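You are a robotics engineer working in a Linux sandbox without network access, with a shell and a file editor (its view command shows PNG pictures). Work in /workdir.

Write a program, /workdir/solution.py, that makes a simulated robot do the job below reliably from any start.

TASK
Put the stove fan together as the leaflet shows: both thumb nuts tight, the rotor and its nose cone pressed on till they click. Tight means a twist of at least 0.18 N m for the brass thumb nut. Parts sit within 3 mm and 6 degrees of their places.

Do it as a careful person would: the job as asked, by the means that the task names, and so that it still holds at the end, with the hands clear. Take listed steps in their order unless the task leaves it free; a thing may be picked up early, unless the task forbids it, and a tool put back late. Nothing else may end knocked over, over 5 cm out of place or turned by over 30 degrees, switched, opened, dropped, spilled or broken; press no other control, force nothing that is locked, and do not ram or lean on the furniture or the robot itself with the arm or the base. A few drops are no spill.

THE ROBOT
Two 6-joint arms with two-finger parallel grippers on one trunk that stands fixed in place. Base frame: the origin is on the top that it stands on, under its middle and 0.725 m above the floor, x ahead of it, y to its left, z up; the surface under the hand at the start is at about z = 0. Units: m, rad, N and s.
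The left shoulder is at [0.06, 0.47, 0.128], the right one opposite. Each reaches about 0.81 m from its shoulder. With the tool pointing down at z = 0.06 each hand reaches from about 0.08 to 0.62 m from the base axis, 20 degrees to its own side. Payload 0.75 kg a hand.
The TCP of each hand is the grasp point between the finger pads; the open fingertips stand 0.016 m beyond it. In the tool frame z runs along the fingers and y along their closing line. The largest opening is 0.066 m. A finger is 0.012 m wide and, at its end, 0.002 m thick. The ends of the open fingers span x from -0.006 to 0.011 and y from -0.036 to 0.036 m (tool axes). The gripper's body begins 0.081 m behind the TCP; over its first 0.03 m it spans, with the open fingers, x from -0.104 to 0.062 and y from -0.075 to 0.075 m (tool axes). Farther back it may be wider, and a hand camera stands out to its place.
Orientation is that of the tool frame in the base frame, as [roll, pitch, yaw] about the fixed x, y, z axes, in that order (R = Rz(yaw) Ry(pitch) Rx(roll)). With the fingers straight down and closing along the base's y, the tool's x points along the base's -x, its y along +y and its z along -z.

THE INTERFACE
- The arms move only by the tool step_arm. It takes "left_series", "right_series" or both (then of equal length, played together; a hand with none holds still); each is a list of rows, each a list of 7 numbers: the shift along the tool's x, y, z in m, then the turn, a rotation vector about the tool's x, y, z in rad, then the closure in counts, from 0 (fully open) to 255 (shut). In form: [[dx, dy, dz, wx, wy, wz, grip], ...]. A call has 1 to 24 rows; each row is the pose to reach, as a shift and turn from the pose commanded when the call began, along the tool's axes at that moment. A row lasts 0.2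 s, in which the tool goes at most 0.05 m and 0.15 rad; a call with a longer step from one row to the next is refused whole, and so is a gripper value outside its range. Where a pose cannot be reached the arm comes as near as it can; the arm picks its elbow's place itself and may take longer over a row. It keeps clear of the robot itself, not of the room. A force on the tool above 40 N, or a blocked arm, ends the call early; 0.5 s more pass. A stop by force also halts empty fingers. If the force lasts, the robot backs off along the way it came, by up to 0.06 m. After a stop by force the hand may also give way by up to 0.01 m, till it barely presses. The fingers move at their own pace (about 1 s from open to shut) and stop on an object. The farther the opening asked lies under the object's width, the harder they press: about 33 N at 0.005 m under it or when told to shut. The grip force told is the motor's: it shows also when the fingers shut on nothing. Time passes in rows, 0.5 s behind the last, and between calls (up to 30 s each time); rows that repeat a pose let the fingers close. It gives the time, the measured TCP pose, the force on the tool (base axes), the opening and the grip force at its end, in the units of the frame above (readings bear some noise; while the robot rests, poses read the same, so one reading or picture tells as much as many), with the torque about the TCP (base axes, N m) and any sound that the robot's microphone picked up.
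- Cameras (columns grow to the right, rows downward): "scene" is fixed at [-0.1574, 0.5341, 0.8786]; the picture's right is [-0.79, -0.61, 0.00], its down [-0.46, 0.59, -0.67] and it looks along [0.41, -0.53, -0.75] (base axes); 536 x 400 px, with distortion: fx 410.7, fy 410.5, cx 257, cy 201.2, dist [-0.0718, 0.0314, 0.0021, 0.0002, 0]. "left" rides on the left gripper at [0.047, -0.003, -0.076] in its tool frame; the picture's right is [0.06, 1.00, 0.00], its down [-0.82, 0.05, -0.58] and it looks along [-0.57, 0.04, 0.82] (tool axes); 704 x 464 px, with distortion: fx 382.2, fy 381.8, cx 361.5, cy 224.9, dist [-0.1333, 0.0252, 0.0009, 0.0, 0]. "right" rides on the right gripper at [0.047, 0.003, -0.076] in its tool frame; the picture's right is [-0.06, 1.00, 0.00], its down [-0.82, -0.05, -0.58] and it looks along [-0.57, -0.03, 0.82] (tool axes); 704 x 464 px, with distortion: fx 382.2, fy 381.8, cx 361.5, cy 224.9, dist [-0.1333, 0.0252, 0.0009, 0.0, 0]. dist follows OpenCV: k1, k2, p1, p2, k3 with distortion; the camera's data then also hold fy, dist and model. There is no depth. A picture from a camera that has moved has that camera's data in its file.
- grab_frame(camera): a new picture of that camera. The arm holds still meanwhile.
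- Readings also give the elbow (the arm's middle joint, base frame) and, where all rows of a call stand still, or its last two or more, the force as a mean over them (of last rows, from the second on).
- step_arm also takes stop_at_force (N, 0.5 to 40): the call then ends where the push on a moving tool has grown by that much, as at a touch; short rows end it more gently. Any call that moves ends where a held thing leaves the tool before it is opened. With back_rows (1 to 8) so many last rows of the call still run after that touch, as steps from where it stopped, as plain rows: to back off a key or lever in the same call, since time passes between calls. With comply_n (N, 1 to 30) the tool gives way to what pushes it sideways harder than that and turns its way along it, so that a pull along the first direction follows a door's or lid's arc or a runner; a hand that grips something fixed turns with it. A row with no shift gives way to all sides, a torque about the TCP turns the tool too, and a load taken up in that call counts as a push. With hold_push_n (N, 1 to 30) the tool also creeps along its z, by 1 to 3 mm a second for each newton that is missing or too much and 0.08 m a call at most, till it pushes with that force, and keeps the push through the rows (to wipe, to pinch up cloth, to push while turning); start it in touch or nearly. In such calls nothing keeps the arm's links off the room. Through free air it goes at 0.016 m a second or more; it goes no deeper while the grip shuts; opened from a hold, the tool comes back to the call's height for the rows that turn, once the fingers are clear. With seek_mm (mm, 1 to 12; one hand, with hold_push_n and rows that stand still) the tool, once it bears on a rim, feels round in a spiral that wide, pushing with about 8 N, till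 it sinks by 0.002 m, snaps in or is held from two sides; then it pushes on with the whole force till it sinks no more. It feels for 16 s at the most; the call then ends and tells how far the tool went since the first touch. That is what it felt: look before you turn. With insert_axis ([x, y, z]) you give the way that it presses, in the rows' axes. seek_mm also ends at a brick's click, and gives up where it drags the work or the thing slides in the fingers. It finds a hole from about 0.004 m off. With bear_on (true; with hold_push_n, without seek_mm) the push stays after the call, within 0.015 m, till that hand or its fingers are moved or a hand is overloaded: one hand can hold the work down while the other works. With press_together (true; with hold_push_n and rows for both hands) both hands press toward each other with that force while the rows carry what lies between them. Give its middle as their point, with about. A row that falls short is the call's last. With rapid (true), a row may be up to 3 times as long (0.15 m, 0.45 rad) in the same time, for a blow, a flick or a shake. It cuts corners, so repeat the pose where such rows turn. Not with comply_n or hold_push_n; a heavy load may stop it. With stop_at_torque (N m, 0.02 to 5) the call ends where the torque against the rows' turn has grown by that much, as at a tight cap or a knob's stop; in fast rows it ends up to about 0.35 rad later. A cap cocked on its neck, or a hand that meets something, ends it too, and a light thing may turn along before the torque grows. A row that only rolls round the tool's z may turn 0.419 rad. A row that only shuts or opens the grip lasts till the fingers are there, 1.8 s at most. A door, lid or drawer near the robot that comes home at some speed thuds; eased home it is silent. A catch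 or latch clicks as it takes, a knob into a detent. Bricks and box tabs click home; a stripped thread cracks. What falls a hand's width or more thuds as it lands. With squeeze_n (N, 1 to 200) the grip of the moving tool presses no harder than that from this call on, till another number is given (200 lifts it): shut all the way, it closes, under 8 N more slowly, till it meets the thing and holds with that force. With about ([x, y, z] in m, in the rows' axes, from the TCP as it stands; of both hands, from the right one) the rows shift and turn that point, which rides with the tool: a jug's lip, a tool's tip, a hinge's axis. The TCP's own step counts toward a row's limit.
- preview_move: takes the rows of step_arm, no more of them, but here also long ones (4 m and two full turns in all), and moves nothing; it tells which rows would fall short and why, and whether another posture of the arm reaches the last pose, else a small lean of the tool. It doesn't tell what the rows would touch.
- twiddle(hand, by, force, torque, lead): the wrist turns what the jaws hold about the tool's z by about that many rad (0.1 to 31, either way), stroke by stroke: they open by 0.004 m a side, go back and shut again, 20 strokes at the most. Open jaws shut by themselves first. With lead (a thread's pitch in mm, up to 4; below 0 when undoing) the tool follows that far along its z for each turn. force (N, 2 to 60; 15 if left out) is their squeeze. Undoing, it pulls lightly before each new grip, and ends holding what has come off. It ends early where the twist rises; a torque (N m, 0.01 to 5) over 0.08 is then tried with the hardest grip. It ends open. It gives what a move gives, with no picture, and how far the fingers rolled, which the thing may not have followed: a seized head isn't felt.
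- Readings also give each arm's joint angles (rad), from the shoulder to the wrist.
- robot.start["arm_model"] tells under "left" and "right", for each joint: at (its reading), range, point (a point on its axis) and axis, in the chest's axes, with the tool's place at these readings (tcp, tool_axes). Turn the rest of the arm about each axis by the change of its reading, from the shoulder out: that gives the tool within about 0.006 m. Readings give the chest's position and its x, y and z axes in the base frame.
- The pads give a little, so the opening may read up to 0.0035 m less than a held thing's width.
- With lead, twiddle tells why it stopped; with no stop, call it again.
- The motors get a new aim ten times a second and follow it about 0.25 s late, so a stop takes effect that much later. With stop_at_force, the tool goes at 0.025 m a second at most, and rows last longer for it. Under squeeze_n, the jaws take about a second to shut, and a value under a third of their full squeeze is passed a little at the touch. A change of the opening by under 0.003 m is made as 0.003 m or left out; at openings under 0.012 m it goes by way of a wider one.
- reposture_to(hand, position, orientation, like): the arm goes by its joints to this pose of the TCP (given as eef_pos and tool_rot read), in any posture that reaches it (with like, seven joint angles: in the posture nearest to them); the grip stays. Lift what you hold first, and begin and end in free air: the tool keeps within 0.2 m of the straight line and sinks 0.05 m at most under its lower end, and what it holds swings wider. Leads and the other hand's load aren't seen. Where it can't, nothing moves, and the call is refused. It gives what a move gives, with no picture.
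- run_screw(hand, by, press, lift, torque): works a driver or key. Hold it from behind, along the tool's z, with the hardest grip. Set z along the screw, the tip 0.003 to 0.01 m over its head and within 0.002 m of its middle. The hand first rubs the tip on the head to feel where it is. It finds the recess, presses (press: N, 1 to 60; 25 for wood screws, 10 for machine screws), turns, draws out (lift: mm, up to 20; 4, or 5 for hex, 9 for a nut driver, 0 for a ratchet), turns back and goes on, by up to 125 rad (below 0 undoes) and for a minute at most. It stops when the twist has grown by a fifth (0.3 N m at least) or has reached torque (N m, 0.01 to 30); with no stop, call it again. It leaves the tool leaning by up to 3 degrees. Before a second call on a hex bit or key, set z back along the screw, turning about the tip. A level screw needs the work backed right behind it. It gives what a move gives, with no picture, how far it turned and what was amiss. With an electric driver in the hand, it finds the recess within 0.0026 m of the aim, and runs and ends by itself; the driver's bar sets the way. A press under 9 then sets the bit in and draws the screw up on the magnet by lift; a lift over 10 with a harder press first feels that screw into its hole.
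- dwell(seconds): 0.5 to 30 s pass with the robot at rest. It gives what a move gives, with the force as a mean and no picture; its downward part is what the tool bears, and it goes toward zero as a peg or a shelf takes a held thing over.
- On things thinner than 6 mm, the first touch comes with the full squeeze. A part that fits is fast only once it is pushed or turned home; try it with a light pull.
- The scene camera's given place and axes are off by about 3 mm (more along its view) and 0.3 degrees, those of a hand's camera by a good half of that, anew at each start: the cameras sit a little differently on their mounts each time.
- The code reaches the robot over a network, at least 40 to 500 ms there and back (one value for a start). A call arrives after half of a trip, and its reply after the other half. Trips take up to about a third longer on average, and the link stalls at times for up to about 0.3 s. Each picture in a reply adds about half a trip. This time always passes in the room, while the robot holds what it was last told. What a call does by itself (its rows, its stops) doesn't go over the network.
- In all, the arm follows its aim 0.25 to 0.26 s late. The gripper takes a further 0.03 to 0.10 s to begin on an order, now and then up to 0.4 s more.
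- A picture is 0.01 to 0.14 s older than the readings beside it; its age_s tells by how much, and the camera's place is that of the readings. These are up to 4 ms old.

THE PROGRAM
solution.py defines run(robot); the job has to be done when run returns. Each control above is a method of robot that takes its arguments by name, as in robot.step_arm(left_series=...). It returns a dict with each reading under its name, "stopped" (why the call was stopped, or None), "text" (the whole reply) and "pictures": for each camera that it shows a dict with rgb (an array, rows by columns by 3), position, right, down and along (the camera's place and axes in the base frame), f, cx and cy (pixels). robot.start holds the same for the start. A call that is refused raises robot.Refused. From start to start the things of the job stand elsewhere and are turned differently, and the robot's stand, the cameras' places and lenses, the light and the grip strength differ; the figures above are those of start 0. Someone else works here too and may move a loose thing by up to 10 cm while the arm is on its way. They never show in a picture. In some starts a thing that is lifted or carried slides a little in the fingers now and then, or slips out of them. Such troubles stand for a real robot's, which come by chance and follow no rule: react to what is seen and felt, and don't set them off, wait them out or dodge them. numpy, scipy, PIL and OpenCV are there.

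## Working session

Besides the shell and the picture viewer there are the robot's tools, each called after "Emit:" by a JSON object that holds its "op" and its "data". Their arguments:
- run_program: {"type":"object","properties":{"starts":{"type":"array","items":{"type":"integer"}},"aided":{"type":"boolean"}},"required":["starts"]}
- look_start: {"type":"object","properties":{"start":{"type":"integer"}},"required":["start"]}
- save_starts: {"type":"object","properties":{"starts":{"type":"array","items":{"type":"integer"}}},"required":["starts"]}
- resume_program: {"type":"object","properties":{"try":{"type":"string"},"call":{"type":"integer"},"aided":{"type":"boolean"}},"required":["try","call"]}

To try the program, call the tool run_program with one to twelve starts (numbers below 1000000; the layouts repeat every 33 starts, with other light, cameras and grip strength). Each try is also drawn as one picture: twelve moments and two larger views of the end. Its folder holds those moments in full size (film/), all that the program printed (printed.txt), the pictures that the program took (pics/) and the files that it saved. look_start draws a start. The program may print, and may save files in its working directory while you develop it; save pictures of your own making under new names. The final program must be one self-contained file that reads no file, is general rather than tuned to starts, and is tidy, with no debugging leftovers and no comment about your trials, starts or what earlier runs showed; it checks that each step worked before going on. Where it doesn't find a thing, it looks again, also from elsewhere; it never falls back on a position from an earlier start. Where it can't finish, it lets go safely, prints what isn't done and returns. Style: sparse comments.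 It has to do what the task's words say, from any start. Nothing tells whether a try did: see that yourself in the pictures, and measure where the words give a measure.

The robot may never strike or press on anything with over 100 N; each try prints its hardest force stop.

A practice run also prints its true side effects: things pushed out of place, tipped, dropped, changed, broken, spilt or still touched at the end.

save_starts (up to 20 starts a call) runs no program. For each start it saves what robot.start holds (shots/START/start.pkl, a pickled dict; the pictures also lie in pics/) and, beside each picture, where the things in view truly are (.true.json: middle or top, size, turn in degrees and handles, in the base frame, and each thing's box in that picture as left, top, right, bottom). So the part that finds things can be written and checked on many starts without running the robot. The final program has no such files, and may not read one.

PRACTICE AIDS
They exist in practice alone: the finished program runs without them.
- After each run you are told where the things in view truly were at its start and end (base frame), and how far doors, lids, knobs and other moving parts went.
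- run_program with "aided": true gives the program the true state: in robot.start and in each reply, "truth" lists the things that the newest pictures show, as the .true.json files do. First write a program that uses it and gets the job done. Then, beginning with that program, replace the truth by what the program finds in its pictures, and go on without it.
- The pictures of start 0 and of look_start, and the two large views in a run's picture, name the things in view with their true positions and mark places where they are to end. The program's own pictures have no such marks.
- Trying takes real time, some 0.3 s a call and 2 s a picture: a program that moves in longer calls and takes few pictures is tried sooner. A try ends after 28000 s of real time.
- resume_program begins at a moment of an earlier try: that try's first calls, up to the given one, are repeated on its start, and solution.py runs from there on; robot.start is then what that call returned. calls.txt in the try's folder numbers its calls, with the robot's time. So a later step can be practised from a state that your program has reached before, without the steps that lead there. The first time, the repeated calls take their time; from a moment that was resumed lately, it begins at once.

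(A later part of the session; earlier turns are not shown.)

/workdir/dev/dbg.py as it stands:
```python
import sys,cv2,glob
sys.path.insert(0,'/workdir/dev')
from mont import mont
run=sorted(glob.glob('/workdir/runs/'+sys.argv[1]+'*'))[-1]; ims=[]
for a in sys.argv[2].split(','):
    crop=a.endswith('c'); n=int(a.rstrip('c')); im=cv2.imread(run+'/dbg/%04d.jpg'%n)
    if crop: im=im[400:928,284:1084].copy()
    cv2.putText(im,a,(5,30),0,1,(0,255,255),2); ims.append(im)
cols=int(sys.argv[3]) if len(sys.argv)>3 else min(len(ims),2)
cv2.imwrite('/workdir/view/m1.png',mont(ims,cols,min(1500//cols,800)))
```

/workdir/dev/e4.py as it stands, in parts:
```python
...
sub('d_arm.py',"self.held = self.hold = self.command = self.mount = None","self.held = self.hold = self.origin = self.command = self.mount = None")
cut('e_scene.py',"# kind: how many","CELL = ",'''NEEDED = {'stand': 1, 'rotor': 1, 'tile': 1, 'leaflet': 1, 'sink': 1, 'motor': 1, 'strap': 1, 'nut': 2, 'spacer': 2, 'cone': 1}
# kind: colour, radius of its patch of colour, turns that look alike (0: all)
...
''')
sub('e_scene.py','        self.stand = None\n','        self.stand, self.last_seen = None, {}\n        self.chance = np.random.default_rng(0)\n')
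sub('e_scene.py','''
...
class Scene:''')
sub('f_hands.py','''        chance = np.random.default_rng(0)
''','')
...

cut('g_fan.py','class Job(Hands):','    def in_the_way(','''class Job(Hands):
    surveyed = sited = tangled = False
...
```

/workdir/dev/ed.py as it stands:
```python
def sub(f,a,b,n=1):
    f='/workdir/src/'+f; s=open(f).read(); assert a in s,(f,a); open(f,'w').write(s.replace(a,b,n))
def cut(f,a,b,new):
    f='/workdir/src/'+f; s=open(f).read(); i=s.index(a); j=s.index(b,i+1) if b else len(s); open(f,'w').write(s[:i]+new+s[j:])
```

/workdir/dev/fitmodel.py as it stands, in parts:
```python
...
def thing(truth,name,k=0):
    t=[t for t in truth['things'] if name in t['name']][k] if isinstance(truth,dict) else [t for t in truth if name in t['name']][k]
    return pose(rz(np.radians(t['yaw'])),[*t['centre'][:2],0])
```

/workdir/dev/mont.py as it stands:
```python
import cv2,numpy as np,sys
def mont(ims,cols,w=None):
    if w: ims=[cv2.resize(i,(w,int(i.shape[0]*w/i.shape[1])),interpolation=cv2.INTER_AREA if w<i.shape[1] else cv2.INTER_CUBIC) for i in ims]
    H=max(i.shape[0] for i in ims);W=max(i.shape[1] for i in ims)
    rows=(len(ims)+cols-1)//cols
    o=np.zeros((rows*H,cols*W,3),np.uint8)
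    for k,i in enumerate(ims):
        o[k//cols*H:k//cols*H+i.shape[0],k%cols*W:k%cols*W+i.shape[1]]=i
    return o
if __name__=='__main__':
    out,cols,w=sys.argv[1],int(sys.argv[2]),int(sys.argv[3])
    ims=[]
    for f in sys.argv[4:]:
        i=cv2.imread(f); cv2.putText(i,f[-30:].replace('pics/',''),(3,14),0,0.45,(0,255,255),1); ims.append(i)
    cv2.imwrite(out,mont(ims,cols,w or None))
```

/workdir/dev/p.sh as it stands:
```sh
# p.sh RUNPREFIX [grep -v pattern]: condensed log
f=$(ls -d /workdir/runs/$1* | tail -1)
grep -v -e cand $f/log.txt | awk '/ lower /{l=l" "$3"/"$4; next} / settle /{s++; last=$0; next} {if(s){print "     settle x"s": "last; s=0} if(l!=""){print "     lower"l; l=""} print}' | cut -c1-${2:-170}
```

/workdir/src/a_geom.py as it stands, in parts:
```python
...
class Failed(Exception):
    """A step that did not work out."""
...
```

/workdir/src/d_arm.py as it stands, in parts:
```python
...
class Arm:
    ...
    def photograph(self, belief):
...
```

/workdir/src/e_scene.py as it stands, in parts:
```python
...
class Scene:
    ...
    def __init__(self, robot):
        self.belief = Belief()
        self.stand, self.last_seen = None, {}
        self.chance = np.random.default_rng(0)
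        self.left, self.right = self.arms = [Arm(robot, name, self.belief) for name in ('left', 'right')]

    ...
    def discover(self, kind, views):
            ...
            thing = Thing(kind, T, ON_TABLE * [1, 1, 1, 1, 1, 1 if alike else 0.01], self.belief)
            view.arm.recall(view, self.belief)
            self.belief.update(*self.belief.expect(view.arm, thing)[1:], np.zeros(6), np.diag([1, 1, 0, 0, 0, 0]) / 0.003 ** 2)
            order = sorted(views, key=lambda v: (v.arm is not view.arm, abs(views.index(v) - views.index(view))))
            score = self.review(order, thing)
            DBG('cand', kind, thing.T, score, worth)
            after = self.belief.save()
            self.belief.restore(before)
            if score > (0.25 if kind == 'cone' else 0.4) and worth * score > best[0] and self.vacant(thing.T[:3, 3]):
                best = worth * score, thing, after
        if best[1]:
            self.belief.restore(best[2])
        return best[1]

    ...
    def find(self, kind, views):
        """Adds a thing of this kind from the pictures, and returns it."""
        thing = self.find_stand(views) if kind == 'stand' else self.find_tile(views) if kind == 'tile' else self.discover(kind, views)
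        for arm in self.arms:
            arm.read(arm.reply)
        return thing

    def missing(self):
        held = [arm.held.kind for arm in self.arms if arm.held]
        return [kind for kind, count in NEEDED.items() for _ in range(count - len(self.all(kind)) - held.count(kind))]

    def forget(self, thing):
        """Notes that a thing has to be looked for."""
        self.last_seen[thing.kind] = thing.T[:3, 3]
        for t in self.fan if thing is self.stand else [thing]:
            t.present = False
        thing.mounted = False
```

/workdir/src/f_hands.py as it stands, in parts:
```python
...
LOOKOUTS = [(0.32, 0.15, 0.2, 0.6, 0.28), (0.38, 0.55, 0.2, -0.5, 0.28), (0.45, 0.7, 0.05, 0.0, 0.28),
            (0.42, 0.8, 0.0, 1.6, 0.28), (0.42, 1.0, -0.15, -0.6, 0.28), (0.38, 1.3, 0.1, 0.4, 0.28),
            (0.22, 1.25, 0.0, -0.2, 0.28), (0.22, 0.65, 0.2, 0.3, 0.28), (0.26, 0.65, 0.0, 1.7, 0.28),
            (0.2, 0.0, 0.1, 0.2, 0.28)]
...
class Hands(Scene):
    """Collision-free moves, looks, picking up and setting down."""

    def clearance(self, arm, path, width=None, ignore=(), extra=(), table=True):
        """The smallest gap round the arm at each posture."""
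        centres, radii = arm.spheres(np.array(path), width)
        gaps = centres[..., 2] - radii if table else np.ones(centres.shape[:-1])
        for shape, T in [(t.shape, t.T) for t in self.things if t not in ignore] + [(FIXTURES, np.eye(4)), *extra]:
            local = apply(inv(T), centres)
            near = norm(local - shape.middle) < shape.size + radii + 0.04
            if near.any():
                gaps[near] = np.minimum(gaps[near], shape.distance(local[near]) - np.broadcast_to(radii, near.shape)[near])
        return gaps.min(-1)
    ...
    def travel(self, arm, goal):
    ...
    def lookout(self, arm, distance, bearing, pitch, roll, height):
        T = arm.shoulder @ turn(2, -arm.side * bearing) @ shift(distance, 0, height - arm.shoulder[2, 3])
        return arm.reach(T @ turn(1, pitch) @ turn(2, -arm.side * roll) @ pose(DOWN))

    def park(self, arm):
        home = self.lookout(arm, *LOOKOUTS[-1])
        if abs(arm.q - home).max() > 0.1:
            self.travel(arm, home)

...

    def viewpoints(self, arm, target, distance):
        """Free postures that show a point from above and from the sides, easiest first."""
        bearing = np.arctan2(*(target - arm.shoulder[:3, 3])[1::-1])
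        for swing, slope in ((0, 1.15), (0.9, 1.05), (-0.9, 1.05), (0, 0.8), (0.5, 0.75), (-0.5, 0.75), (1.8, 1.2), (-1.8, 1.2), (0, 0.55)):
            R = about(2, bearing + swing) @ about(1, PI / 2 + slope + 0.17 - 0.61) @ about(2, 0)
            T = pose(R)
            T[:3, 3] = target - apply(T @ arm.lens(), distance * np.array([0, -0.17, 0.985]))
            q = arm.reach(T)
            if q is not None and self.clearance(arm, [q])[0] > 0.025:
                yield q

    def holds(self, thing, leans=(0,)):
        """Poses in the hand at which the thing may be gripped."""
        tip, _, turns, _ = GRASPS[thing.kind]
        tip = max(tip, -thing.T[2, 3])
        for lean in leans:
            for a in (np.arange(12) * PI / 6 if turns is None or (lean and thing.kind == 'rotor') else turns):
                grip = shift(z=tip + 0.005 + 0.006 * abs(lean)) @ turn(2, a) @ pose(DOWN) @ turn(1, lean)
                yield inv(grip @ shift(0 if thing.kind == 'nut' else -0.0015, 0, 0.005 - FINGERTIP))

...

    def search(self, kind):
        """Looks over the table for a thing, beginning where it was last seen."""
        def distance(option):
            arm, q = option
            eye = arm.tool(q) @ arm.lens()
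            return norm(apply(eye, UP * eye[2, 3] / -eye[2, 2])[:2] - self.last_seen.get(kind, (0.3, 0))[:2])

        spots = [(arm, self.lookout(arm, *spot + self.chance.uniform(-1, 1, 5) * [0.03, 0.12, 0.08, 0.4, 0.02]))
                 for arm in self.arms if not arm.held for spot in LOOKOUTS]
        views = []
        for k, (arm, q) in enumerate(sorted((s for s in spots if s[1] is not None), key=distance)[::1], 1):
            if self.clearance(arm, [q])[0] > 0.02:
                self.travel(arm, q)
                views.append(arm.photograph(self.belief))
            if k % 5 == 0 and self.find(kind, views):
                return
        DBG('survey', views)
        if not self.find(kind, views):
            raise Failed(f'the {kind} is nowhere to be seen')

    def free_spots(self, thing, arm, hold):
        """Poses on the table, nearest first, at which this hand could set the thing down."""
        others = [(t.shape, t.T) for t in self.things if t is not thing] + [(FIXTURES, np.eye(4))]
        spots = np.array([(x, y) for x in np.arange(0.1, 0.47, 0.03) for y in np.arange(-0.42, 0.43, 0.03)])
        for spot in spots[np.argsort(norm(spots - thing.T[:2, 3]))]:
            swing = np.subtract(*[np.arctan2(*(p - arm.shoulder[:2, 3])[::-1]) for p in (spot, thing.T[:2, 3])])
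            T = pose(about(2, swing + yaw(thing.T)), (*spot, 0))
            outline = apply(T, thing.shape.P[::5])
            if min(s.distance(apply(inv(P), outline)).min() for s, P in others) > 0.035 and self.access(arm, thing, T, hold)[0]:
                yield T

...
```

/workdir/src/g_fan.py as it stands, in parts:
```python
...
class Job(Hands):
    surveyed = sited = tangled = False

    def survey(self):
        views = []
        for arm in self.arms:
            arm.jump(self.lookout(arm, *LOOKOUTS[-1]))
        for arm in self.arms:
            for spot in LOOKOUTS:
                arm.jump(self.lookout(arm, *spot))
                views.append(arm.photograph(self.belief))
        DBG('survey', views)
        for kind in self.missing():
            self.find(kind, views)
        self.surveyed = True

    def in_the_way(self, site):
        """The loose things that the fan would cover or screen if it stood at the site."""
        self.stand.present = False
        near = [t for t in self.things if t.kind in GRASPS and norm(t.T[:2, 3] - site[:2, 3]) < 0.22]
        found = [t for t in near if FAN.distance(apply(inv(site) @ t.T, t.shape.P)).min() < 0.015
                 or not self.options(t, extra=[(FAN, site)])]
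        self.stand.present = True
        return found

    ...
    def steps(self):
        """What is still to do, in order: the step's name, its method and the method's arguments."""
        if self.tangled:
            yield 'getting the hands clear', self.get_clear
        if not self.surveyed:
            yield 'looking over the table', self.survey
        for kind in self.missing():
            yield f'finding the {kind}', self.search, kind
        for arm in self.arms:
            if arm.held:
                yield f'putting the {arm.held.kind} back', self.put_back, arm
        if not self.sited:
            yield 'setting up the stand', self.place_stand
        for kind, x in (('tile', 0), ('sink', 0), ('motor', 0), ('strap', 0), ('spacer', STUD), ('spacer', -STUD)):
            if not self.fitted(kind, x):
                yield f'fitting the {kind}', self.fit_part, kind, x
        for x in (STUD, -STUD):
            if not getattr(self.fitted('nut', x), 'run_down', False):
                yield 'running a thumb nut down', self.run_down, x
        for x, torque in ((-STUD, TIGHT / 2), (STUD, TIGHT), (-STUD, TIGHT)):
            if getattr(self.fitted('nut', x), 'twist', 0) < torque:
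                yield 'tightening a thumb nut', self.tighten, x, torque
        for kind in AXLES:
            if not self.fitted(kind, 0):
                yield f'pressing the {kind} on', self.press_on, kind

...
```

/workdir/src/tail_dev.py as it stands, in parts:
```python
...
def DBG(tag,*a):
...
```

```bash
cd /workdir/dev; python3 - <<'E'
from ed import sub,cut
cut('f_hands.py',"    def search(self, kind):","    def free_spots",'''    def survey(self):
        """Looks over the whole table, each time from other places, for the things that are missing."""
        views = []
        for arm in self.arms:
            self.park(arm)
        for arm in self.arms:
            for spot in LOOKOUTS if not arm.held else ():
                jitter = self.chance.uniform(-1, 1, 5) * [0.03, 0.12, 0.08, 0.4, 0.02] * self.surveyed
                q = self.lookout(arm, *spot + jitter)
                if q is not None and self.clearance(arm, [q])[0] > 0.02:
                    self.travel(arm, q)
                    views.append(arm.photograph(self.belief))
        DBG('survey', views)
        self.surveyed = True
        for kind in self.missing():
            self.find(kind, views)
        if self.missing():
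            raise Failed(f'the {self.missing()[0]} is nowhere to be seen')

''')
cut('f_hands.py',"    def viewpoints(","    def holds(","")
sub('f_hands.py','''setting down."""
''','''setting down."""

    surveyed = False
''')
cut('g_fan.py',"    def survey(self):","    def in_the_way","")
sub('g_fan.py',"surveyed = sited = tangled","sited = tangled")
sub('g_fan.py',"""        if not self.surveyed:
            yield 'looking over the table', self.survey
        for kind in self.missing():
            yield f'finding the {kind}', self.search, kind
""","""        for kind in self.missing():
            yield f'finding the {kind}', self.survey
""")
sub('e_scene.py',"self.stand, self.last_seen = None, {}","self.stand = None")
sub('e_scene.py',"        self.last_seen[thing.kind] = thing.T[:3, 3]\n","")
sub('e_scene.py',"(0.25 if kind == 'cone' else 0.4)","(0.33 if kind == 'cone' else 0.5 if kind in ('nut', 'spacer') else 0.4)")
E
sh p.sh 025_start1 | awk '/fitting the motor/{p=1} /fitting the spacer/{p=0} p' | cut -c1-150
```

```text
===== fitting the motor call 176
179 look left stand 0.71 sink 0.77 nut 0.84 cone 0.86
181 look left stand 0.77 sink 0.81 nut 0.84 spacer 0.88 cone 0.68
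185 look left motor 0.84 strap 0.72
187 look left motor 0.83 strap 0.54
     settle x1:    189 settle [ 0.7 -0.3  0.  -1.4  0.4  1.6] [  1.4 -15.4  -2.2  -1.6   0.1   0.8] 6.0
     lower 6.0/0.0 0.1/0.3
 191 grip motor 27.0 [ 0.  -0.9 -0.1 -1.1  1.5 -1.5]
192 hold motor 0.75 [-0.2 -0.8 -0.5 -2.7  1.7  0.6] w 27.0
198 hold motor 0.70 [ 0.2 -0.3 -0.1 -5.9 -6.   1.1] w 27.0
200 hold motor 0.70 [ 0.3 -0.4 -0.2 -5.3 -5.5  3.4] w 27.0
200 look left stand 0.73 sink 0.57 nut 0.83 spacer 0.89 cone 0.34
     settle x20:    219 settle [ 0.4 -1.1  0.  -6.   1.9 -0. ] [  1.9 -28.7   0.2  -3.6  -5.3   1.9] 14.3
220 aimed [  0.6  -1.8  14.3 -36.8  -8.1   0.6]
     lower 21.5/0.0 13.6/3.7 5.9/5.1 4.7/14.5 4.6/14.1 4.6/18.8
226 hold motor 0.69 [ 0.6 -0.6 -0.8 -2.2 19.5  4.7] w 27.0
226 look left stand 0.70 sink 0.69 spacer 0.86
 226 in motor [  0.8  -6.2   0.4 -27.9   3.9  -2.2]
228 hold motor 0.69 [ -0.3   0.1   0.6  -2.3 -24.5  -0.9] w 27.0
228 look left stand 0.72 tile 0.63 sink 0.81 nut 0.95 spacer 0.90 cone 0.43
     settle x5:    232 settle [-0.3  0.1  0.   6.  -4.6  0.4] [ -3.3 -14.5  -6.1   6.1   6.9  -3.8] 9.1
232 aimed [ -0.4   0.2   8.9 -10.9 -10.1   0.2]
     lower 16.1/0.0 7.2/1.4 4.7/11.0 4.6/19.1
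236 hold motor 0.68 [ 0.  -0.  -0.  -2.  -5.1  0.2] w 27.0
236 look left stand 0.75 sink 0.74 spacer 0.88
 236 in motor [ 0.5 -1.4 -0.6  9.2 -6.   2.9]
 236 seated motor [ 0.5 -1.4  2.2  9.2 -6.   2.9]
242 look left stand 0.67 motor 0.57 sink 0.80 nut 0.86 spacer 0.88 cone 0.69
 242 result motor [  0.1   0.3   0.4 -23.7  11.1 -17.1]
===== fitting the strap call 242
245 look left stand 0.66 tile 0.72 sink 0.64 motor 0.56 nut 0.83 spacer 0.85
247 look left stand 0.71 tile 0.73 sink 0.59 motor 0.67 spacer 0.84 spacer 0.73
251 look left strap 0.76 nut 0.84 cone 0.31
253 look left strap 0.75 nut 0.84 cone 0.39
     settle x1:    255 settle [ 0.6  0.3  0.   3.2 -1.  -1. ] [ -0.4 -18.9  -1.9   4.3   1.3  -2.1] 7.2
     lower 7.2/0.0 0.9/2.5
 257 grip strap 34.0 [-1.3  0.3 -0.9  0.1  5.4  1.2]
258 hold strap 0.91 [-1.1 -0.9 -2.8 -2.  17.4  0.9] w 34.0
265 hold strap 0.86 [ 0.   0.   0.1  0.5  0.3 -0.5] w 34.0
267 hold strap 0.84 [-0.2  0.   0.2  0.8 11.5 -1.9] w 34.0
267 look left stand 0.70 tile 0.78 sink 0.71 motor 0.60 spacer 0.84 spacer 0.70
     settle x2:    268 settle [-0.5  0.   0.  -8.5  2.1 -0.4] [  1.  -16.6  14.3  -4.6 -13.2   1.2] 4.0
268 aimed [ -0.6   0.4   3.9 -15.8  -0.7  -0.4]
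     lower 11.9/0.0 7.5/10.8 7.5/16.6
271 hold strap 0.84 [-0.3  0.1  0.3  1.6 20.  -1.5] w 34.0
271 look left stand 0.71 tile 0.78 sink 0.72 motor 0.63 nut 0.33 spacer 0.86 spacer 0.76
 271 in strap [-0.4  0.9  2.3 -4.9  2.  -1.1]
273 hold strap 0.84 [-0.2  0.1  0.2 -0.1 14.7 -1.7] w 34.0
273 look left stand 0.70 tile 0.80 sink 0.72 motor 0.61 spacer 0.89 spacer 0.72
     settle x2:    274 settle [ 0.5 -0.2  0.   5.1  2.6  1.7] [  1.2  -9.4 -12.4  -0.9  10.6  -0.8] 8.4
274 aimed [  0.2   0.4   8.3 -10.5  -2.8   1.5]
     lower 16.3/0.0 7.7/2.9 7.5/17.9
277 hold strap 0.85 [-0.2  0.1  0.2  1.1 19.4 -1.5] w 34.0
277 look left stand 0.71 tile 0.78 sink 0.73 motor 0.63 spacer 0.86 spacer 0.79
 277 in strap [ 0.5 -1.2  2.4 -1.3 -0.1  6.6]
279 hold strap 0.84 [-0.1  0.   0.2 -0.6 13.  -1.6] w 34.0
279 look left stand 0.72 tile 0.72 sink 0.73 motor 0.62 spacer 0.85 spacer 0.82
     settle x7:    285 settle [ 0.3 -0.3  0.  -2.  -0.7  1.8] [  0.3 -21.6   0.5   0.1  -2.3  -1.5] 10.6
285 aimed [ -0.   -0.6  10.5 -21.8  -7.4   1.6]
     lower 18.5/0.0 7.6/-5.3 7.5/8.5 7.5/19.3
289 hold strap 0.85 [-0.2  0.1  0.2  1.2 22.8 -1.2] w 34.0
289 look left stand 0.72 tile 0.74 sink 0.74 motor 0.63 nut 0.46 spacer 0.84 spacer 0.80
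 289 in strap [ 0.4 -1.6  2.2 -0.1 -1.3  3.4]
291 hold strap 0.84 [-0.1  0.   0.2 -0.4 15.8 -1.5] w 34.0
291 look left stand 0.73 tile 0.77 sink 0.74 motor 0.62 spacer 0.86 spacer 0.81
     settle x4:    294 settle [ 0.4  0.   0.  -2.3 -7.6  0.7] [ -2.2 -12.9   6.7   6.6  -7.2  -2.2] 4.4
294 aimed [  1.4   0.4   4.3 -10.3 -10.6   0.6]
     lower 12.3/0.0 7.4/9.3 7.4/19.2
297 hold strap 0.84 [-0.1  0.1  0.2  2.4 20.6 -1.5] w 34.0
297 look left stand 0.70 tile 0.75 sink 0.73 motor 0.58 spacer 0.86 spacer 0.80
 297 in strap [ 1.6  0.1  2.  -3.  -9.2  4.6]
299 hold strap 0.85 [ 0.2  0.   0.  -0.4 -0.5 -1.3] w 34.0
299 look left stand 0.72 tile 0.75 sink 0.74 motor 0.62 spacer 0.87 spacer 0.82
     settle x4:    302 settle [ 0.3  0.4  0.  -6.7  1.7 -2.8] [  2.4 -14.8  12.4  -3.7 -10.8   5. ] 3.7
302 aimed [ -0.9   0.7   3.5 -13.3  -0.8  -2.8]
     lower 11.5/0.0 7.6/13.1 7.6/19.2
305 hold strap 0.85 [-0.1  0.   0.1  1.3 18.8 -1.5] w 34.0
305 look left stand 0.73 tile 0.76 sink 0.73 motor 0.65 nut 0.51 spacer 0.86 spacer 0.79
 305 in strap [-0.9  0.8  2.2 -8.2  1.1  3.6]
307 hold strap 0.84 [-0.  -0.   0.1 -0.  17.9 -1.8] w 34.0
307 look left stand 0.71 tile 0.78 sink 0.75 motor 0.64 spacer 0.87 spacer 0.80
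     settle x4:    310 settle [ 0.1  0.1  0.  -2.2  0.1  4.7] [ 0.6 -7.1  4.1 -0.6 -3.8 -4. ] 2.3
310 aimed [ 0.1  1.4  2.2 -6.4 -1.6  4.6]
     lower 10.2/0.0 7.3/12.6 7.2/18.9
313 hold strap 0.85 [ 0.   0.   0.1  0.9 16.3 -1.5] w 34.0
313 look left stand 0.74 tile 0.76 sink 0.73 motor 0.63 spacer 0.84 spacer 0.81
 313 in strap [ 0.   0.6  2.  -3.9 -2.6 10.1]
315 hold strap 0.84 [ 0.  -0.   0.1 -0.1 16.1 -1.6] w 34.0
315 look left stand 0.72 tile 0.77 sink 0.72 motor 0.63 spacer 0.87 spacer 0.79
     settle x3:    317 settle [-0.4 -0.3  0.  -4.4  2.9  5.6] [  0.8 -23.5   4.3  -4.   -5.1  -5.1] 10.5
317 aimed [  0.6  -0.8  10.3 -23.8  -3.7   5.3]
     lower 18.3/0.0 7.5/-6.3 7.3/7.3 7.2/18.1
321 hold strap 0.85 [-0.  -0.  -0.1 -0.  20.  -1.6] w 34.0
321 look left stand 0.71 tile 0.75 sink 0.75 motor 0.62 spacer 0.87 spacer 0.78
 321 in strap [ 1.4 -1.8  2.2  0.1  1.7  9.6]
323 hold strap 0.84 [ 0.1  0.  -0.   0.2 13.9 -1.1] w 34.0
323 look left stand 0.71 tile 0.77 sink 0.74 motor 0.62 spacer 0.88 spacer 0.81
     settle x3:    325 settle [ 0.3 -0.3  0.  -3.3  9.6  6.9] [  4.9 -16.5  -1.7 -10.1   0.3  -2.9] 8.8
325 aimed [ -1.3  -0.9   8.7 -19.8   4.1   6.6]
     lower 16.7/0.0 9.8/5.7 2.3/4.2 -2.5/0.5
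329 hold strap 0.86 [-0.  -0.  -0.   0.2 18.9 -0.6] w 34.0
329 look left stand 0.73 tile 0.78 sink 0.74 motor 0.59 nut 0.91 spacer 0.80 spacer 0.75
 329 in strap [-1.5 -1.2 -7.2 17.3 16.7  7.4]
     lower 9.9/0.0 6.7/15.3 6.6/21.5
 332 seated strap [-0.9 -1.2  2.6 -1.4  3.5 -1.1]
338 look left stand 0.62 strap 0.57 tile 0.65 sink 0.76 motor 0.55 spacer 0.85 spacer 0.72
 338 result strap [ -0.7  -1.3   0.9 -46.3 -17.5  -9. ]
```

```bash
cd /workdir/dev; python3 dbg.py 025_start1 247,277,329,338 2
```

```text
(no output)
```

View /workdir/view/m1.png

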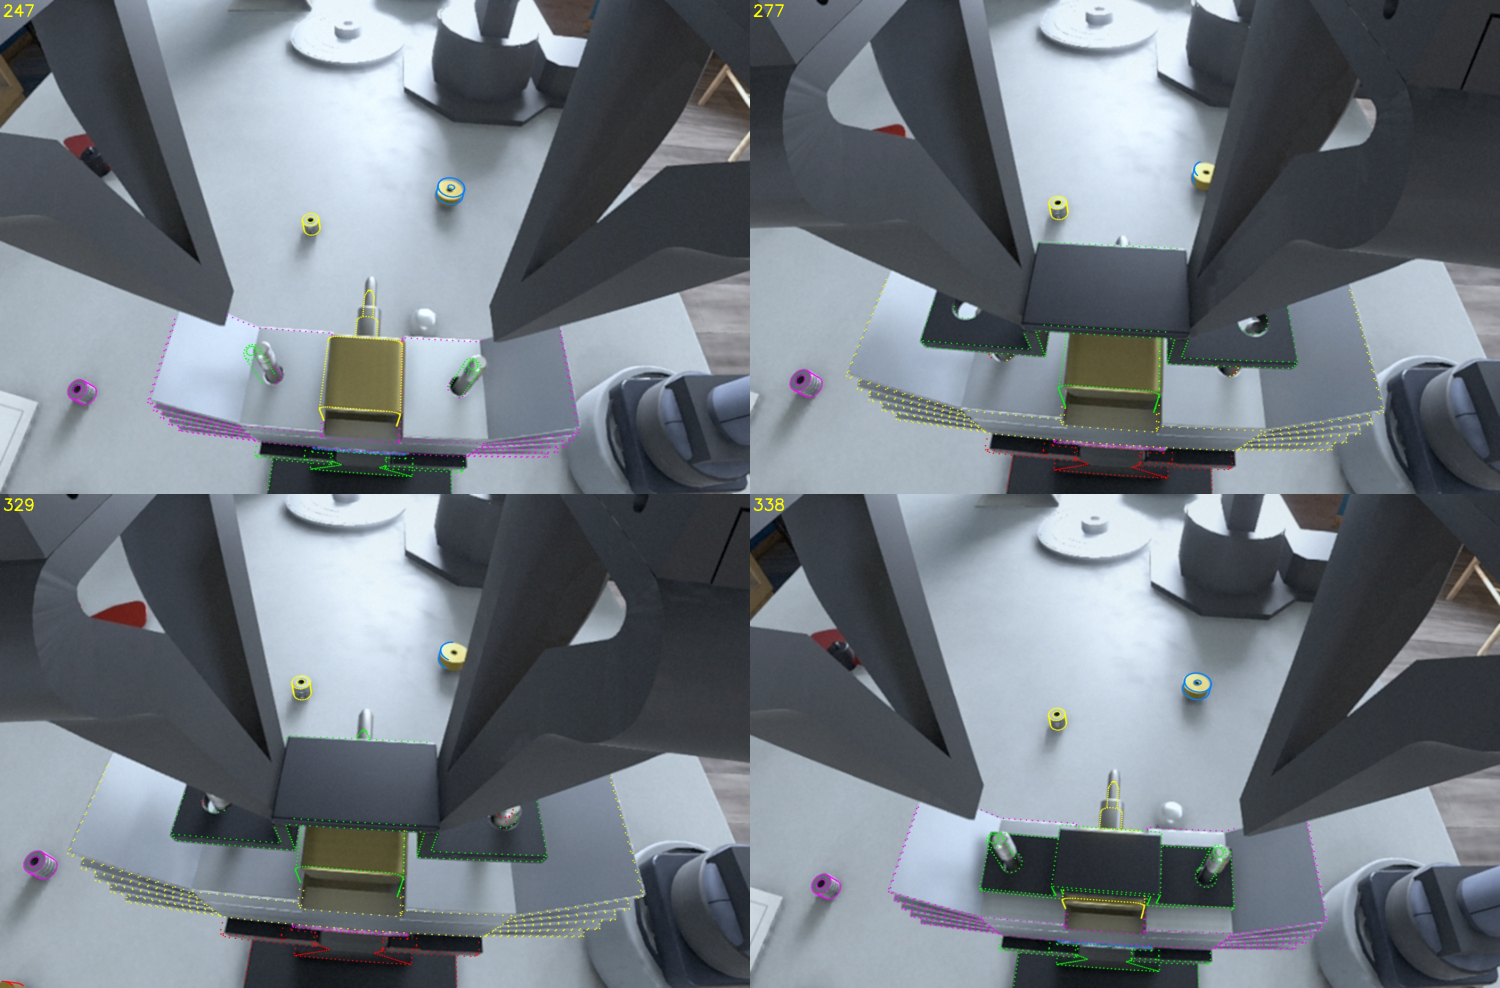

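```bash
cd /workdir/dev; sh p.sh 025_start5 | awk '/running a thumb nut down call 427/{p=1} /call 482/{p=0} p' | cut -c1-150 | tail -42
```

```text
===== running a thumb nut down call 427
430 look right stand 0.34 rest 0.78 sink 0.23 motor 0.18 strap 0.40 nut 0.81 nut 0.89 spacer 0.73 spacer 0.19
432 look right stand 0.37 rest 0.75 sink 0.24 motor 0.22 strap 0.33 nut 0.80 nut 0.90 spacer 0.69 spacer 0.24
436 look right nut 0.88 rotor 0.73
438 look right nut 0.87 rotor 0.74
     settle x1:    440 settle [ 0.4 -0.4  0.  -0.6 -0.9  2.7] [ -0.9 -19.8   0.7  -1.4  -0.2  -2.7] 7.2
     lower 7.2/0.0 -0.9/-2.4
 442 grip nut 24.8 [ 0.   1.   0.9  4.1 -1.2 -2.9]
443 hold nut 0.89 [-0.4  0.3 -0.4 -0.6 -0.8  0.1] w 24.8
449 hold nut 0.82 [ 0.3  0.1 -0.7 -2.2 -0.4  0.1] w 24.8
451 hold nut 0.82 [ 0.3 -0.  -0.8  1.6 -3.  -0.1] w 24.8
451 look right stand 0.44 rest 0.77 sink 0.26 strap 0.33 nut 0.88 spacer 0.58 spacer 0.31
     settle x3:    453 settle [-0.1 -0.3  0.   3.1 -1.4  1.4] [  0.4 -20.    7.7  -0.6  -6.4  -1.1] 7.5
453 aimed [ -1.    0.2   7.5  -4.4 -18.1   1.3]
     lower 13.7/0.0 7.5/6.9 7.5/16.0 7.5/19.1
457 hold nut 0.79 [ 0.3 -0.  -0.8 -0.1 -3.   0. ] w 24.8
457 look right stand 0.42 rest 0.76 sink 0.23 strap 0.30 nut 0.88 spacer 0.61
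 457 in nut [ 0.6  0.7  2.4 -1.  -7.5 -4.5]
459 hold nut 0.81 [ 0.3 -0.  -0.7  1.8 -5.9  0. ] w 24.8
459 look right stand 0.44 rest 0.77 sink 0.25 strap 0.30 nut 0.88 spacer 0.60 spacer 0.20
     settle x1:    459 settle [-0.4  0.2  0.   5.   1.1  2.5] [ -0.2 -23.    7.    2.3  -7.3  -2.5] 9.2
459 aimed [ -0.7   0.5   9.2  -2.6 -23.3   2.3]
     lower 15.4/0.0 7.4/3.4 6.8/17.0
462 hold nut 0.78 [ 0.2  0.  -0.7  0.3 -2.4 -0.2] w 24.8
462 look right stand 0.44 rest 0.77 sink 0.25 strap 0.32 nut 0.87 spacer 0.65
 462 in nut [-0.9  0.6  1.7  0.9 -4.7  6.2]
464 hold nut 0.81 [ 0.3  0.  -0.7  1.5 -4.8 -0. ] w 24.8
464 look right stand 0.44 rest 0.77 sink 0.23 strap 0.29 nut 0.89 spacer 0.64 spacer 0.20
     settle x2:    465 settle [-0.1 -0.2  0.  -8.7  3.4  1.9] [ -0.5  -7.5 -13.7   1.2  14.6  -2.3] 7.8
465 aimed [-2.   0.1  7.7 -0.2 -6.6  1.8]
     lower 13.9/0.0 5.2/1.8 2.8/8.1 2.8/13.9 2.6/17.4
470 hold nut 0.83 [ 0.2  0.  -0.4 -1.3 -2.1  0. ] w 24.8
470 look right stand 0.41 rest 0.77 sink 0.23 motor 0.31 strap 0.35 nut 0.89 spacer 0.62
 470 in nut [-0.2  0.6 -2.3  4.9 13.4 -4.7]
 472 stroke 1421.5 False [-100.   10.   30.] 25.0
477 look right stand 0.34 nut 0.24 sink 0.35 motor 0.54 strap 0.26 nut 0.12
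478 look right stand 0.32 nut 0.28 sink 0.35 motor 0.56 strap 0.28 nut 0.16
Trouble while running a thumb nut down: the stand is not where it was
   at confirm:1172 < watch:1517 < take_nut:1538 < run_down:1574 < work:1752 Lost
===== getting the hands clear call 478
```

```bash
cd /workdir/dev; python3 dbg.py 025_start5 432,470,477,425 2; sh p.sh 025_start5 | awk '/call 335/{p=1} /call 427/{p=0} p' | grep -e stroke -e regrip -e ' in ' -e look | cut -c1-150
```

```text
339 look right stand 0.60 rest 0.83 sink 0.72 motor 0.42 strap 0.51 nut 0.86 spacer 0.44
341 look right stand 0.55 rest 0.84 sink 0.77 motor 0.36 strap 0.39 nut 0.88 spacer 0.47
346 look right nut 0.90
348 look right nut 0.91
361 look right stand 0.53 rest 0.83 sink 0.78 motor 0.31 strap 0.49 nut 0.90 spacer 0.54
366 look right stand 0.50 rotor 0.78 rest 0.83 sink 0.72 motor 0.28 strap 0.48 nut 0.89
 366 in nut [-0.1 -0.5 -2.8  1.5  0.1 -3.3]
 368 stroke 1586.7 False [20. 70. 40.] 24.6
373 look right stand 0.62 nut 0.91 sink 0.61 motor 0.41 strap 0.52
 375 regrip [ 0.5 -0.5  0.7 -1.5  1.3 -1. ] 5.8 [202.7   1.4] 22.9
 378 stroke 5506.0 False [-260.  130.    0.] 23.1
383 look right stand 0.65 nut 0.90 tile 0.91 sink 0.63 motor 0.41 strap 0.57
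 385 regrip [ 0.3  0.1 -1.   3.8  6.7 -2.4] 5.0 [205.2  -0.8] -4.6
 388 stroke 5484.0 False [  70. -220.   40.] 23.1
393 look right stand 0.65 nut 0.91 tile 0.94 sink 0.64 motor 0.43 strap 0.53
 396 regrip [ 0.9 -0.5 -0.8 -1.1  8.9 -4.9] 4.3 [206.8  -1.4] -14.4
 399 stroke 5494.0 False [-90. 120.  50.] 23.0
404 look right stand 0.65 nut 0.92 tile 0.92 sink 0.62 motor 0.41 strap 0.37
 407 regrip [ 0.5  0.4  1.5 -2.4 -1.5 -1.9] 3.5 [209.1  -1.4] -26.9
 410 stroke 5492.0 False [-100.  120.   40.] 23.0
415 look right stand 0.65 nut 0.91 tile 0.92 sink 0.62 motor 0.36 strap 0.49
 419 regrip [-0.8  0.  -1.   2.4 10.2 -3. ] 2.6 [210.5  -1.7] -34.9
   [422] stopped in row 19 (right hand): the torque grew by the amount asked; the commanded pose is now the measured one
 422 stroke 5081.0 True [-190. -100.  -50.] 23.1[ WARN:0@0.031] global loadsave.cpp:275 findDecoder imread_('/workdir/runs/025_start5/dbg/0425.jpg'): can't open/read file: check file path/integrity
Traceback (most recent call last):
  File "/workdir/dev/dbg.py", line 10, in <module>
    cv2.imwrite('/workdir/view/m1.png',mont(ims,cols,min(1500//cols,800)))
                                       ~~~~^^^^^^^^^^^^^^^^^^^^^^^^^^^^^^
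  File "/workdir/dev/mont.py", line 3, in mont
    if w: ims=[cv2.resize(i,(w,int(i.shape[0]*w/i.shape[1])),interpolation=cv2.INTER_AREA if w<i.shape[1] else cv2.INTER_CUBIC) for i in ims]
                                   ^^^^^^^
AttributeError: 'NoneType' object has no attribute 'shape'
```

View /workdir/view/m1.png

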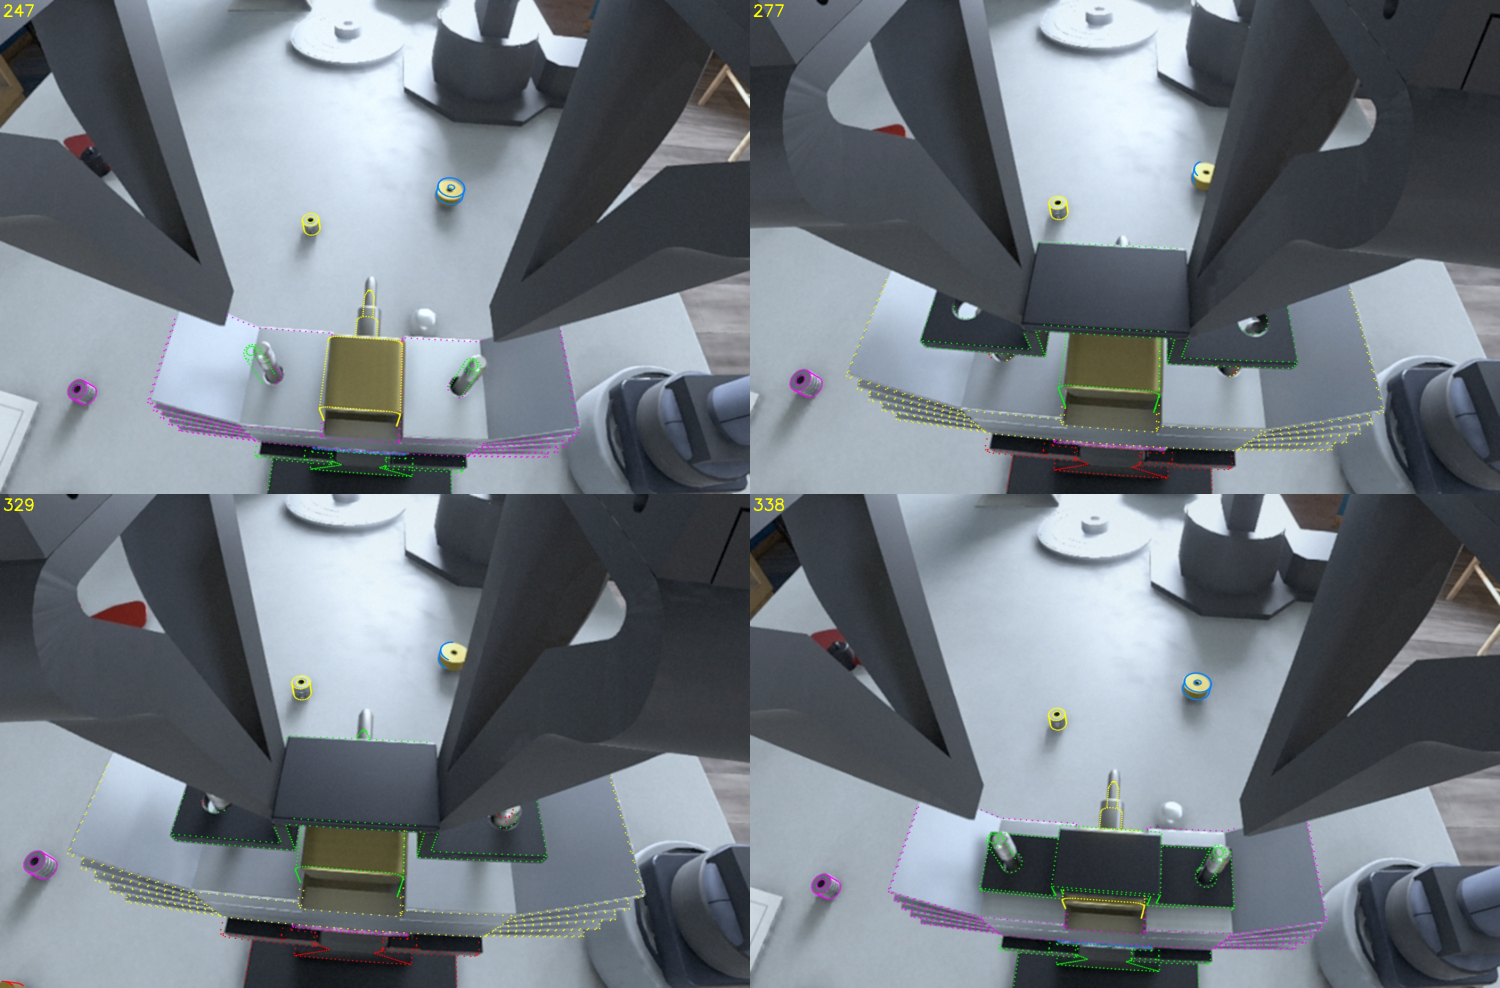

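```bash
cd /workdir/dev; sh p.sh 025_start3 | awk '/tightening a thumb/{p=1} p' | grep -e wring -e regrip -e tight -e Trouble | awk '/wring/{printf "%.2f:%d/%d ", $3/1000,$4,-$5; next} {print ""; print}' | cut -c1-900 | head -30
```

```text
===== tightening a thumb nut call 611

 620 regrip [ 0.2 -0.4 -0.8 -0.2  3.  -0.4] 0.9 [180.9 -26.4] -61.3
0.02:93/-30 0.04:52/-10 0.07:72/-60 0.37:52/-60 0.67:52/-50 0.96:104/-50 1.26:52/-50 1.55:83/-60 1.86:62/-30 2.15:83/-40 2.46:62/-30 2.76:52/-30 3.05:93/-70 3.36:52/-20 3.65:83/-60 3.96:83/-30 4.25:83/-20 4.56:41/-20 4.86:62/-60 5.16:62/-50 5.46:52/-30 
 651 regrip [ 0.4 -0.7 -0.4 -0.9  6.5 -2.7] 0.1 [180.7 -26.1] -65.3
0.01:104/-60 0.04:104/-60 0.07:72/-30 0.36:114/-70 0.62:81/-60 0.92:112/-100 1.18:175/-180 1.31:198/-150 1.44:180/-210 1.57:229/-220 
 667 tight -0.2 [180.3 -26.3] -76.0

===== tightening a thumb nut call 668

 676 regrip [ 0.7 -0.5  0.8 -2.1 -1.  -3.4] 0.7 [180.7 -25.9] -76.7
0.02:41/-70 0.04:83/-50 0.07:104/-60 0.35:93/-60 0.66:83/-30 0.96:62/-30 1.25:83/-70 1.56:62/-50 1.85:135/-50 2.05:108/-130 2.33:82/-60 2.62:103/-80 2.91:129/-110 3.12:125/-90 3.35:119/-100 3.59:146/-140 3.75:132/-140 3.95:186/-170 4.09:135/-180 4.28:160/-210 4.42:202/-180 4.55:177/-250 4.68:190/-320 4.80:284/-330 4.89:298/-370 4.97:305/-380 5.05:337/-450 5.13:337/-440 
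 713 regrip [-0.6  0.1  0.  -5.2  0.7 -3.4] 0.1 [181.6 -25.5] -88.4
0.00:239/-330 0.01:395/-450 0.04:364/-470 0.13:301/-430 0.21:280/-380 0.31:124/-90 0.53:174/-220 0.67:252/-280 0.77:224/-280 0.89:131/-160 1.09:227/-270 1.21:193/-240 1.34:149/-200 1.49:152/-130 
Trouble while tightening a thumb nut: the right arm was stopped: stopped in row 4 (right hand): the held thing left the tool; the commanded pose is now the measured one

   at finish:600 < roll:641 < tighten:1585 < work:1752 Failed

===== tightening a thumb nut call 737

Trouble while tightening a thumb nut: the stand is not where it was

   at confirm:1172 < watch:1517 < take_nut:1533 < tighten:1581 < work:1752 Lost

===== tightening a thumb nut call 756

 775 regrip [-0.5  0.   1.1 -0.7  4.8 -1.6] 0.0 [176.3  -0.5] -368.5
0.00:228/-270 0.02:301/-350 0.05:270/-370 0.13:362/-430 0.21:414/-440 0.24:341/-450 0.32:320/-410 0.41:299/-390 0.51:82/-110 0.79:228/-250 0.91:149/-130 1.05:324/-410 1.13:345/-410 1.21:355/-430 1.29:355/-450 1.36:365/-410 1.45:334/-400 1.53:324/-410 1.60:438/-500 1.63:386/-490 
Trouble while tightening a thumb nut: the stand is not where it was
```

```bash
cd /workdir/dev; grep -E '^ +(20[0-9]|21[0-9]) settle' ../runs/025_start1/log.txt | cut -c1-130 | sed -n '1,20p'; awk '$1>=218 && $1<=226 {printf "%d q:",$1; for(i=3;i<=8;i++) printf " %.1f",$i*1000; printf "  excess:"; for(i=15;i<=20;i++) printf " %.1f",$i*1000; printf "  F: %.1f %.1f %.1f\n",$27,$28,$29}' ../runs/025_start1/lag.txt
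```

```text
   200 settle [ 0.9 -0.3  0.  -2.3 -3.   1.2] [  0.5 -25.6   0.8   2.2  -3.4  -0.8] 12.5
   201 settle [-0.1  1.8  0.   4.6  3.2 -0.2] [  1.6 -28.7   3.5  -1.6   4.    1.9] 13.3
   202 settle [ 1.   0.2  0.  -3.2 -0.5  0.3] [  2.2 -28.4   4.6  -0.4  -5.    1.9] 12.8
   203 settle [ 0.8 -0.1  0.  -4.5  0.2  0.2] [  2.1 -28.4   4.5  -1.5  -6.1   1.9] 12.9
   204 settle [-0.5  0.4  0.  -3.6  4.7  0.1] [  1.9 -28.6   6.8  -5.5  -4.8   1.9] 12.3
   205 settle [ 0.2  0.7  0.  -2.5  2.8  0.5] [  2.3 -28.9   7.   -3.4  -4.4   1.9] 12.3
   206 settle [-0.2  0.3  0.  -3.4  4.6  0.4] [  2.2 -28.4   5.6  -5.4  -4.1   1.9] 12.5
   207 settle [-0.2 -0.4  0.  -6.7  3.7  0.1] [  1.9 -28.5   6.6  -5.5  -8.    1.9] 12.3
   208 settle [-0.3  0.9  0.  -2.7  4.8  0.6] [  2.4 -28.8   8.8  -5.3  -4.7   1.9] 11.8
   209 settle [ 0.5 -0.7  0.  -9.3  0.7  0.3] [  2.2 -28.7   8.4  -3.4 -12.    1.9] 11.8
   210 settle [ 0.4 -0.6  0.  -8.8  1.   0.1] [  2.  -28.9   8.7  -3.5 -11.6   1.9] 11.8
   211 settle [-0.8  0.4  0.  -4.6  6.4  1.4] [  2.2 -28.4   8.7  -7.4  -6.    0.9] 11.6
   212 settle [-0.4 -0.4  0.  -8.3  5.2  1.5] [  2.3 -28.6   8.6  -7.3  -9.9   0.9] 11.7
   213 settle [ 0.4  0.2  0.  -4.4  2.2  1.5] [  2.4 -28.7   6.4  -3.3  -6.1   0.9] 12.4
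   214 settle [-0.9 -0.1  0.  -5.3  6.3  0.9] [  1.7 -28.7   6.6  -7.6  -5.9   0.9] 12.4
   215 settle [ 1.2  0.9  0.   0.6 -1.4  3.2] [  2.1 -28.9   3.2   1.6  -1.1  -1.1] 13.5
   216 settle [-0.1 -0.7  0.  -7.3  3.6 -1.9] [  1.9 -28.2   4.9  -5.5  -7.9   3.9] 12.6
   217 settle [-0.6  0.2  0.  -3.1  6.8 -1.5] [  2.3 -28.3   4.1  -7.4  -2.6   3.9] 12.9
   218 settle [ 0.3  0.4  0.  -1.5  1.3 -0.3] [  1.6 -28.8   3.9  -1.7  -2.6   1.9] 13.2
   219 settle [ 0.4 -1.1  0.  -6.   1.9 -0. ] [  1.9 -28.7   0.2  -3.6  -5.3   1.9] 14.3
218 q: -1295.6 460.3 1078.7 50.8 1602.2 -2800.0  excess: 0.7 0.5 0.2 -2.3 -3.0 2.0  F: -0.6 4.6 -3.1
219 q: -1295.3 460.4 1075.1 48.9 1599.4 -2800.0  excess: -0.3 -0.1 3.7 -0.2 -0.7 0.0  F: -0.8 2.3 -2.9
220 q: -1295.2 460.3 1075.0 48.9 1595.3 -2801.0  excess: -0.1 0.1 0.1 -0.0 7.7 1.0  F: 0.6 -1.4 -1.5
221 q: -1295.2 476.1 1075.0 48.9 1591.9 -2801.0  excess: 0.0 23.6 -0.1 0.0 3.4 0.0  F: -0.6 1.3 1.0
222 q: -1296.6 490.5 1077.0 47.2 1587.8 -2801.0  excess: 1.3 25.1 -2.1 1.7 4.1 0.0  F: -1.4 0.2 2.0
223 q: -1297.4 492.7 1077.2 46.8 1587.8 -2801.0  excess: 0.8 34.5 -0.2 0.3 -0.0 0.0  F: -0.9 1.1 7.2
224 q: -1297.4 498.0 1068.5 46.8 1594.9 -2801.0  excess: 0.1 34.2 8.8 0.0 -7.1 0.0  F: -3.2 10.2 7.5
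225 q: -1296.9 498.6 1067.6 47.1 1594.8 -2801.0  excess: -0.5 38.8 0.9 -0.2 0.0 0.0  F: -2.8 4.5 9.9
```

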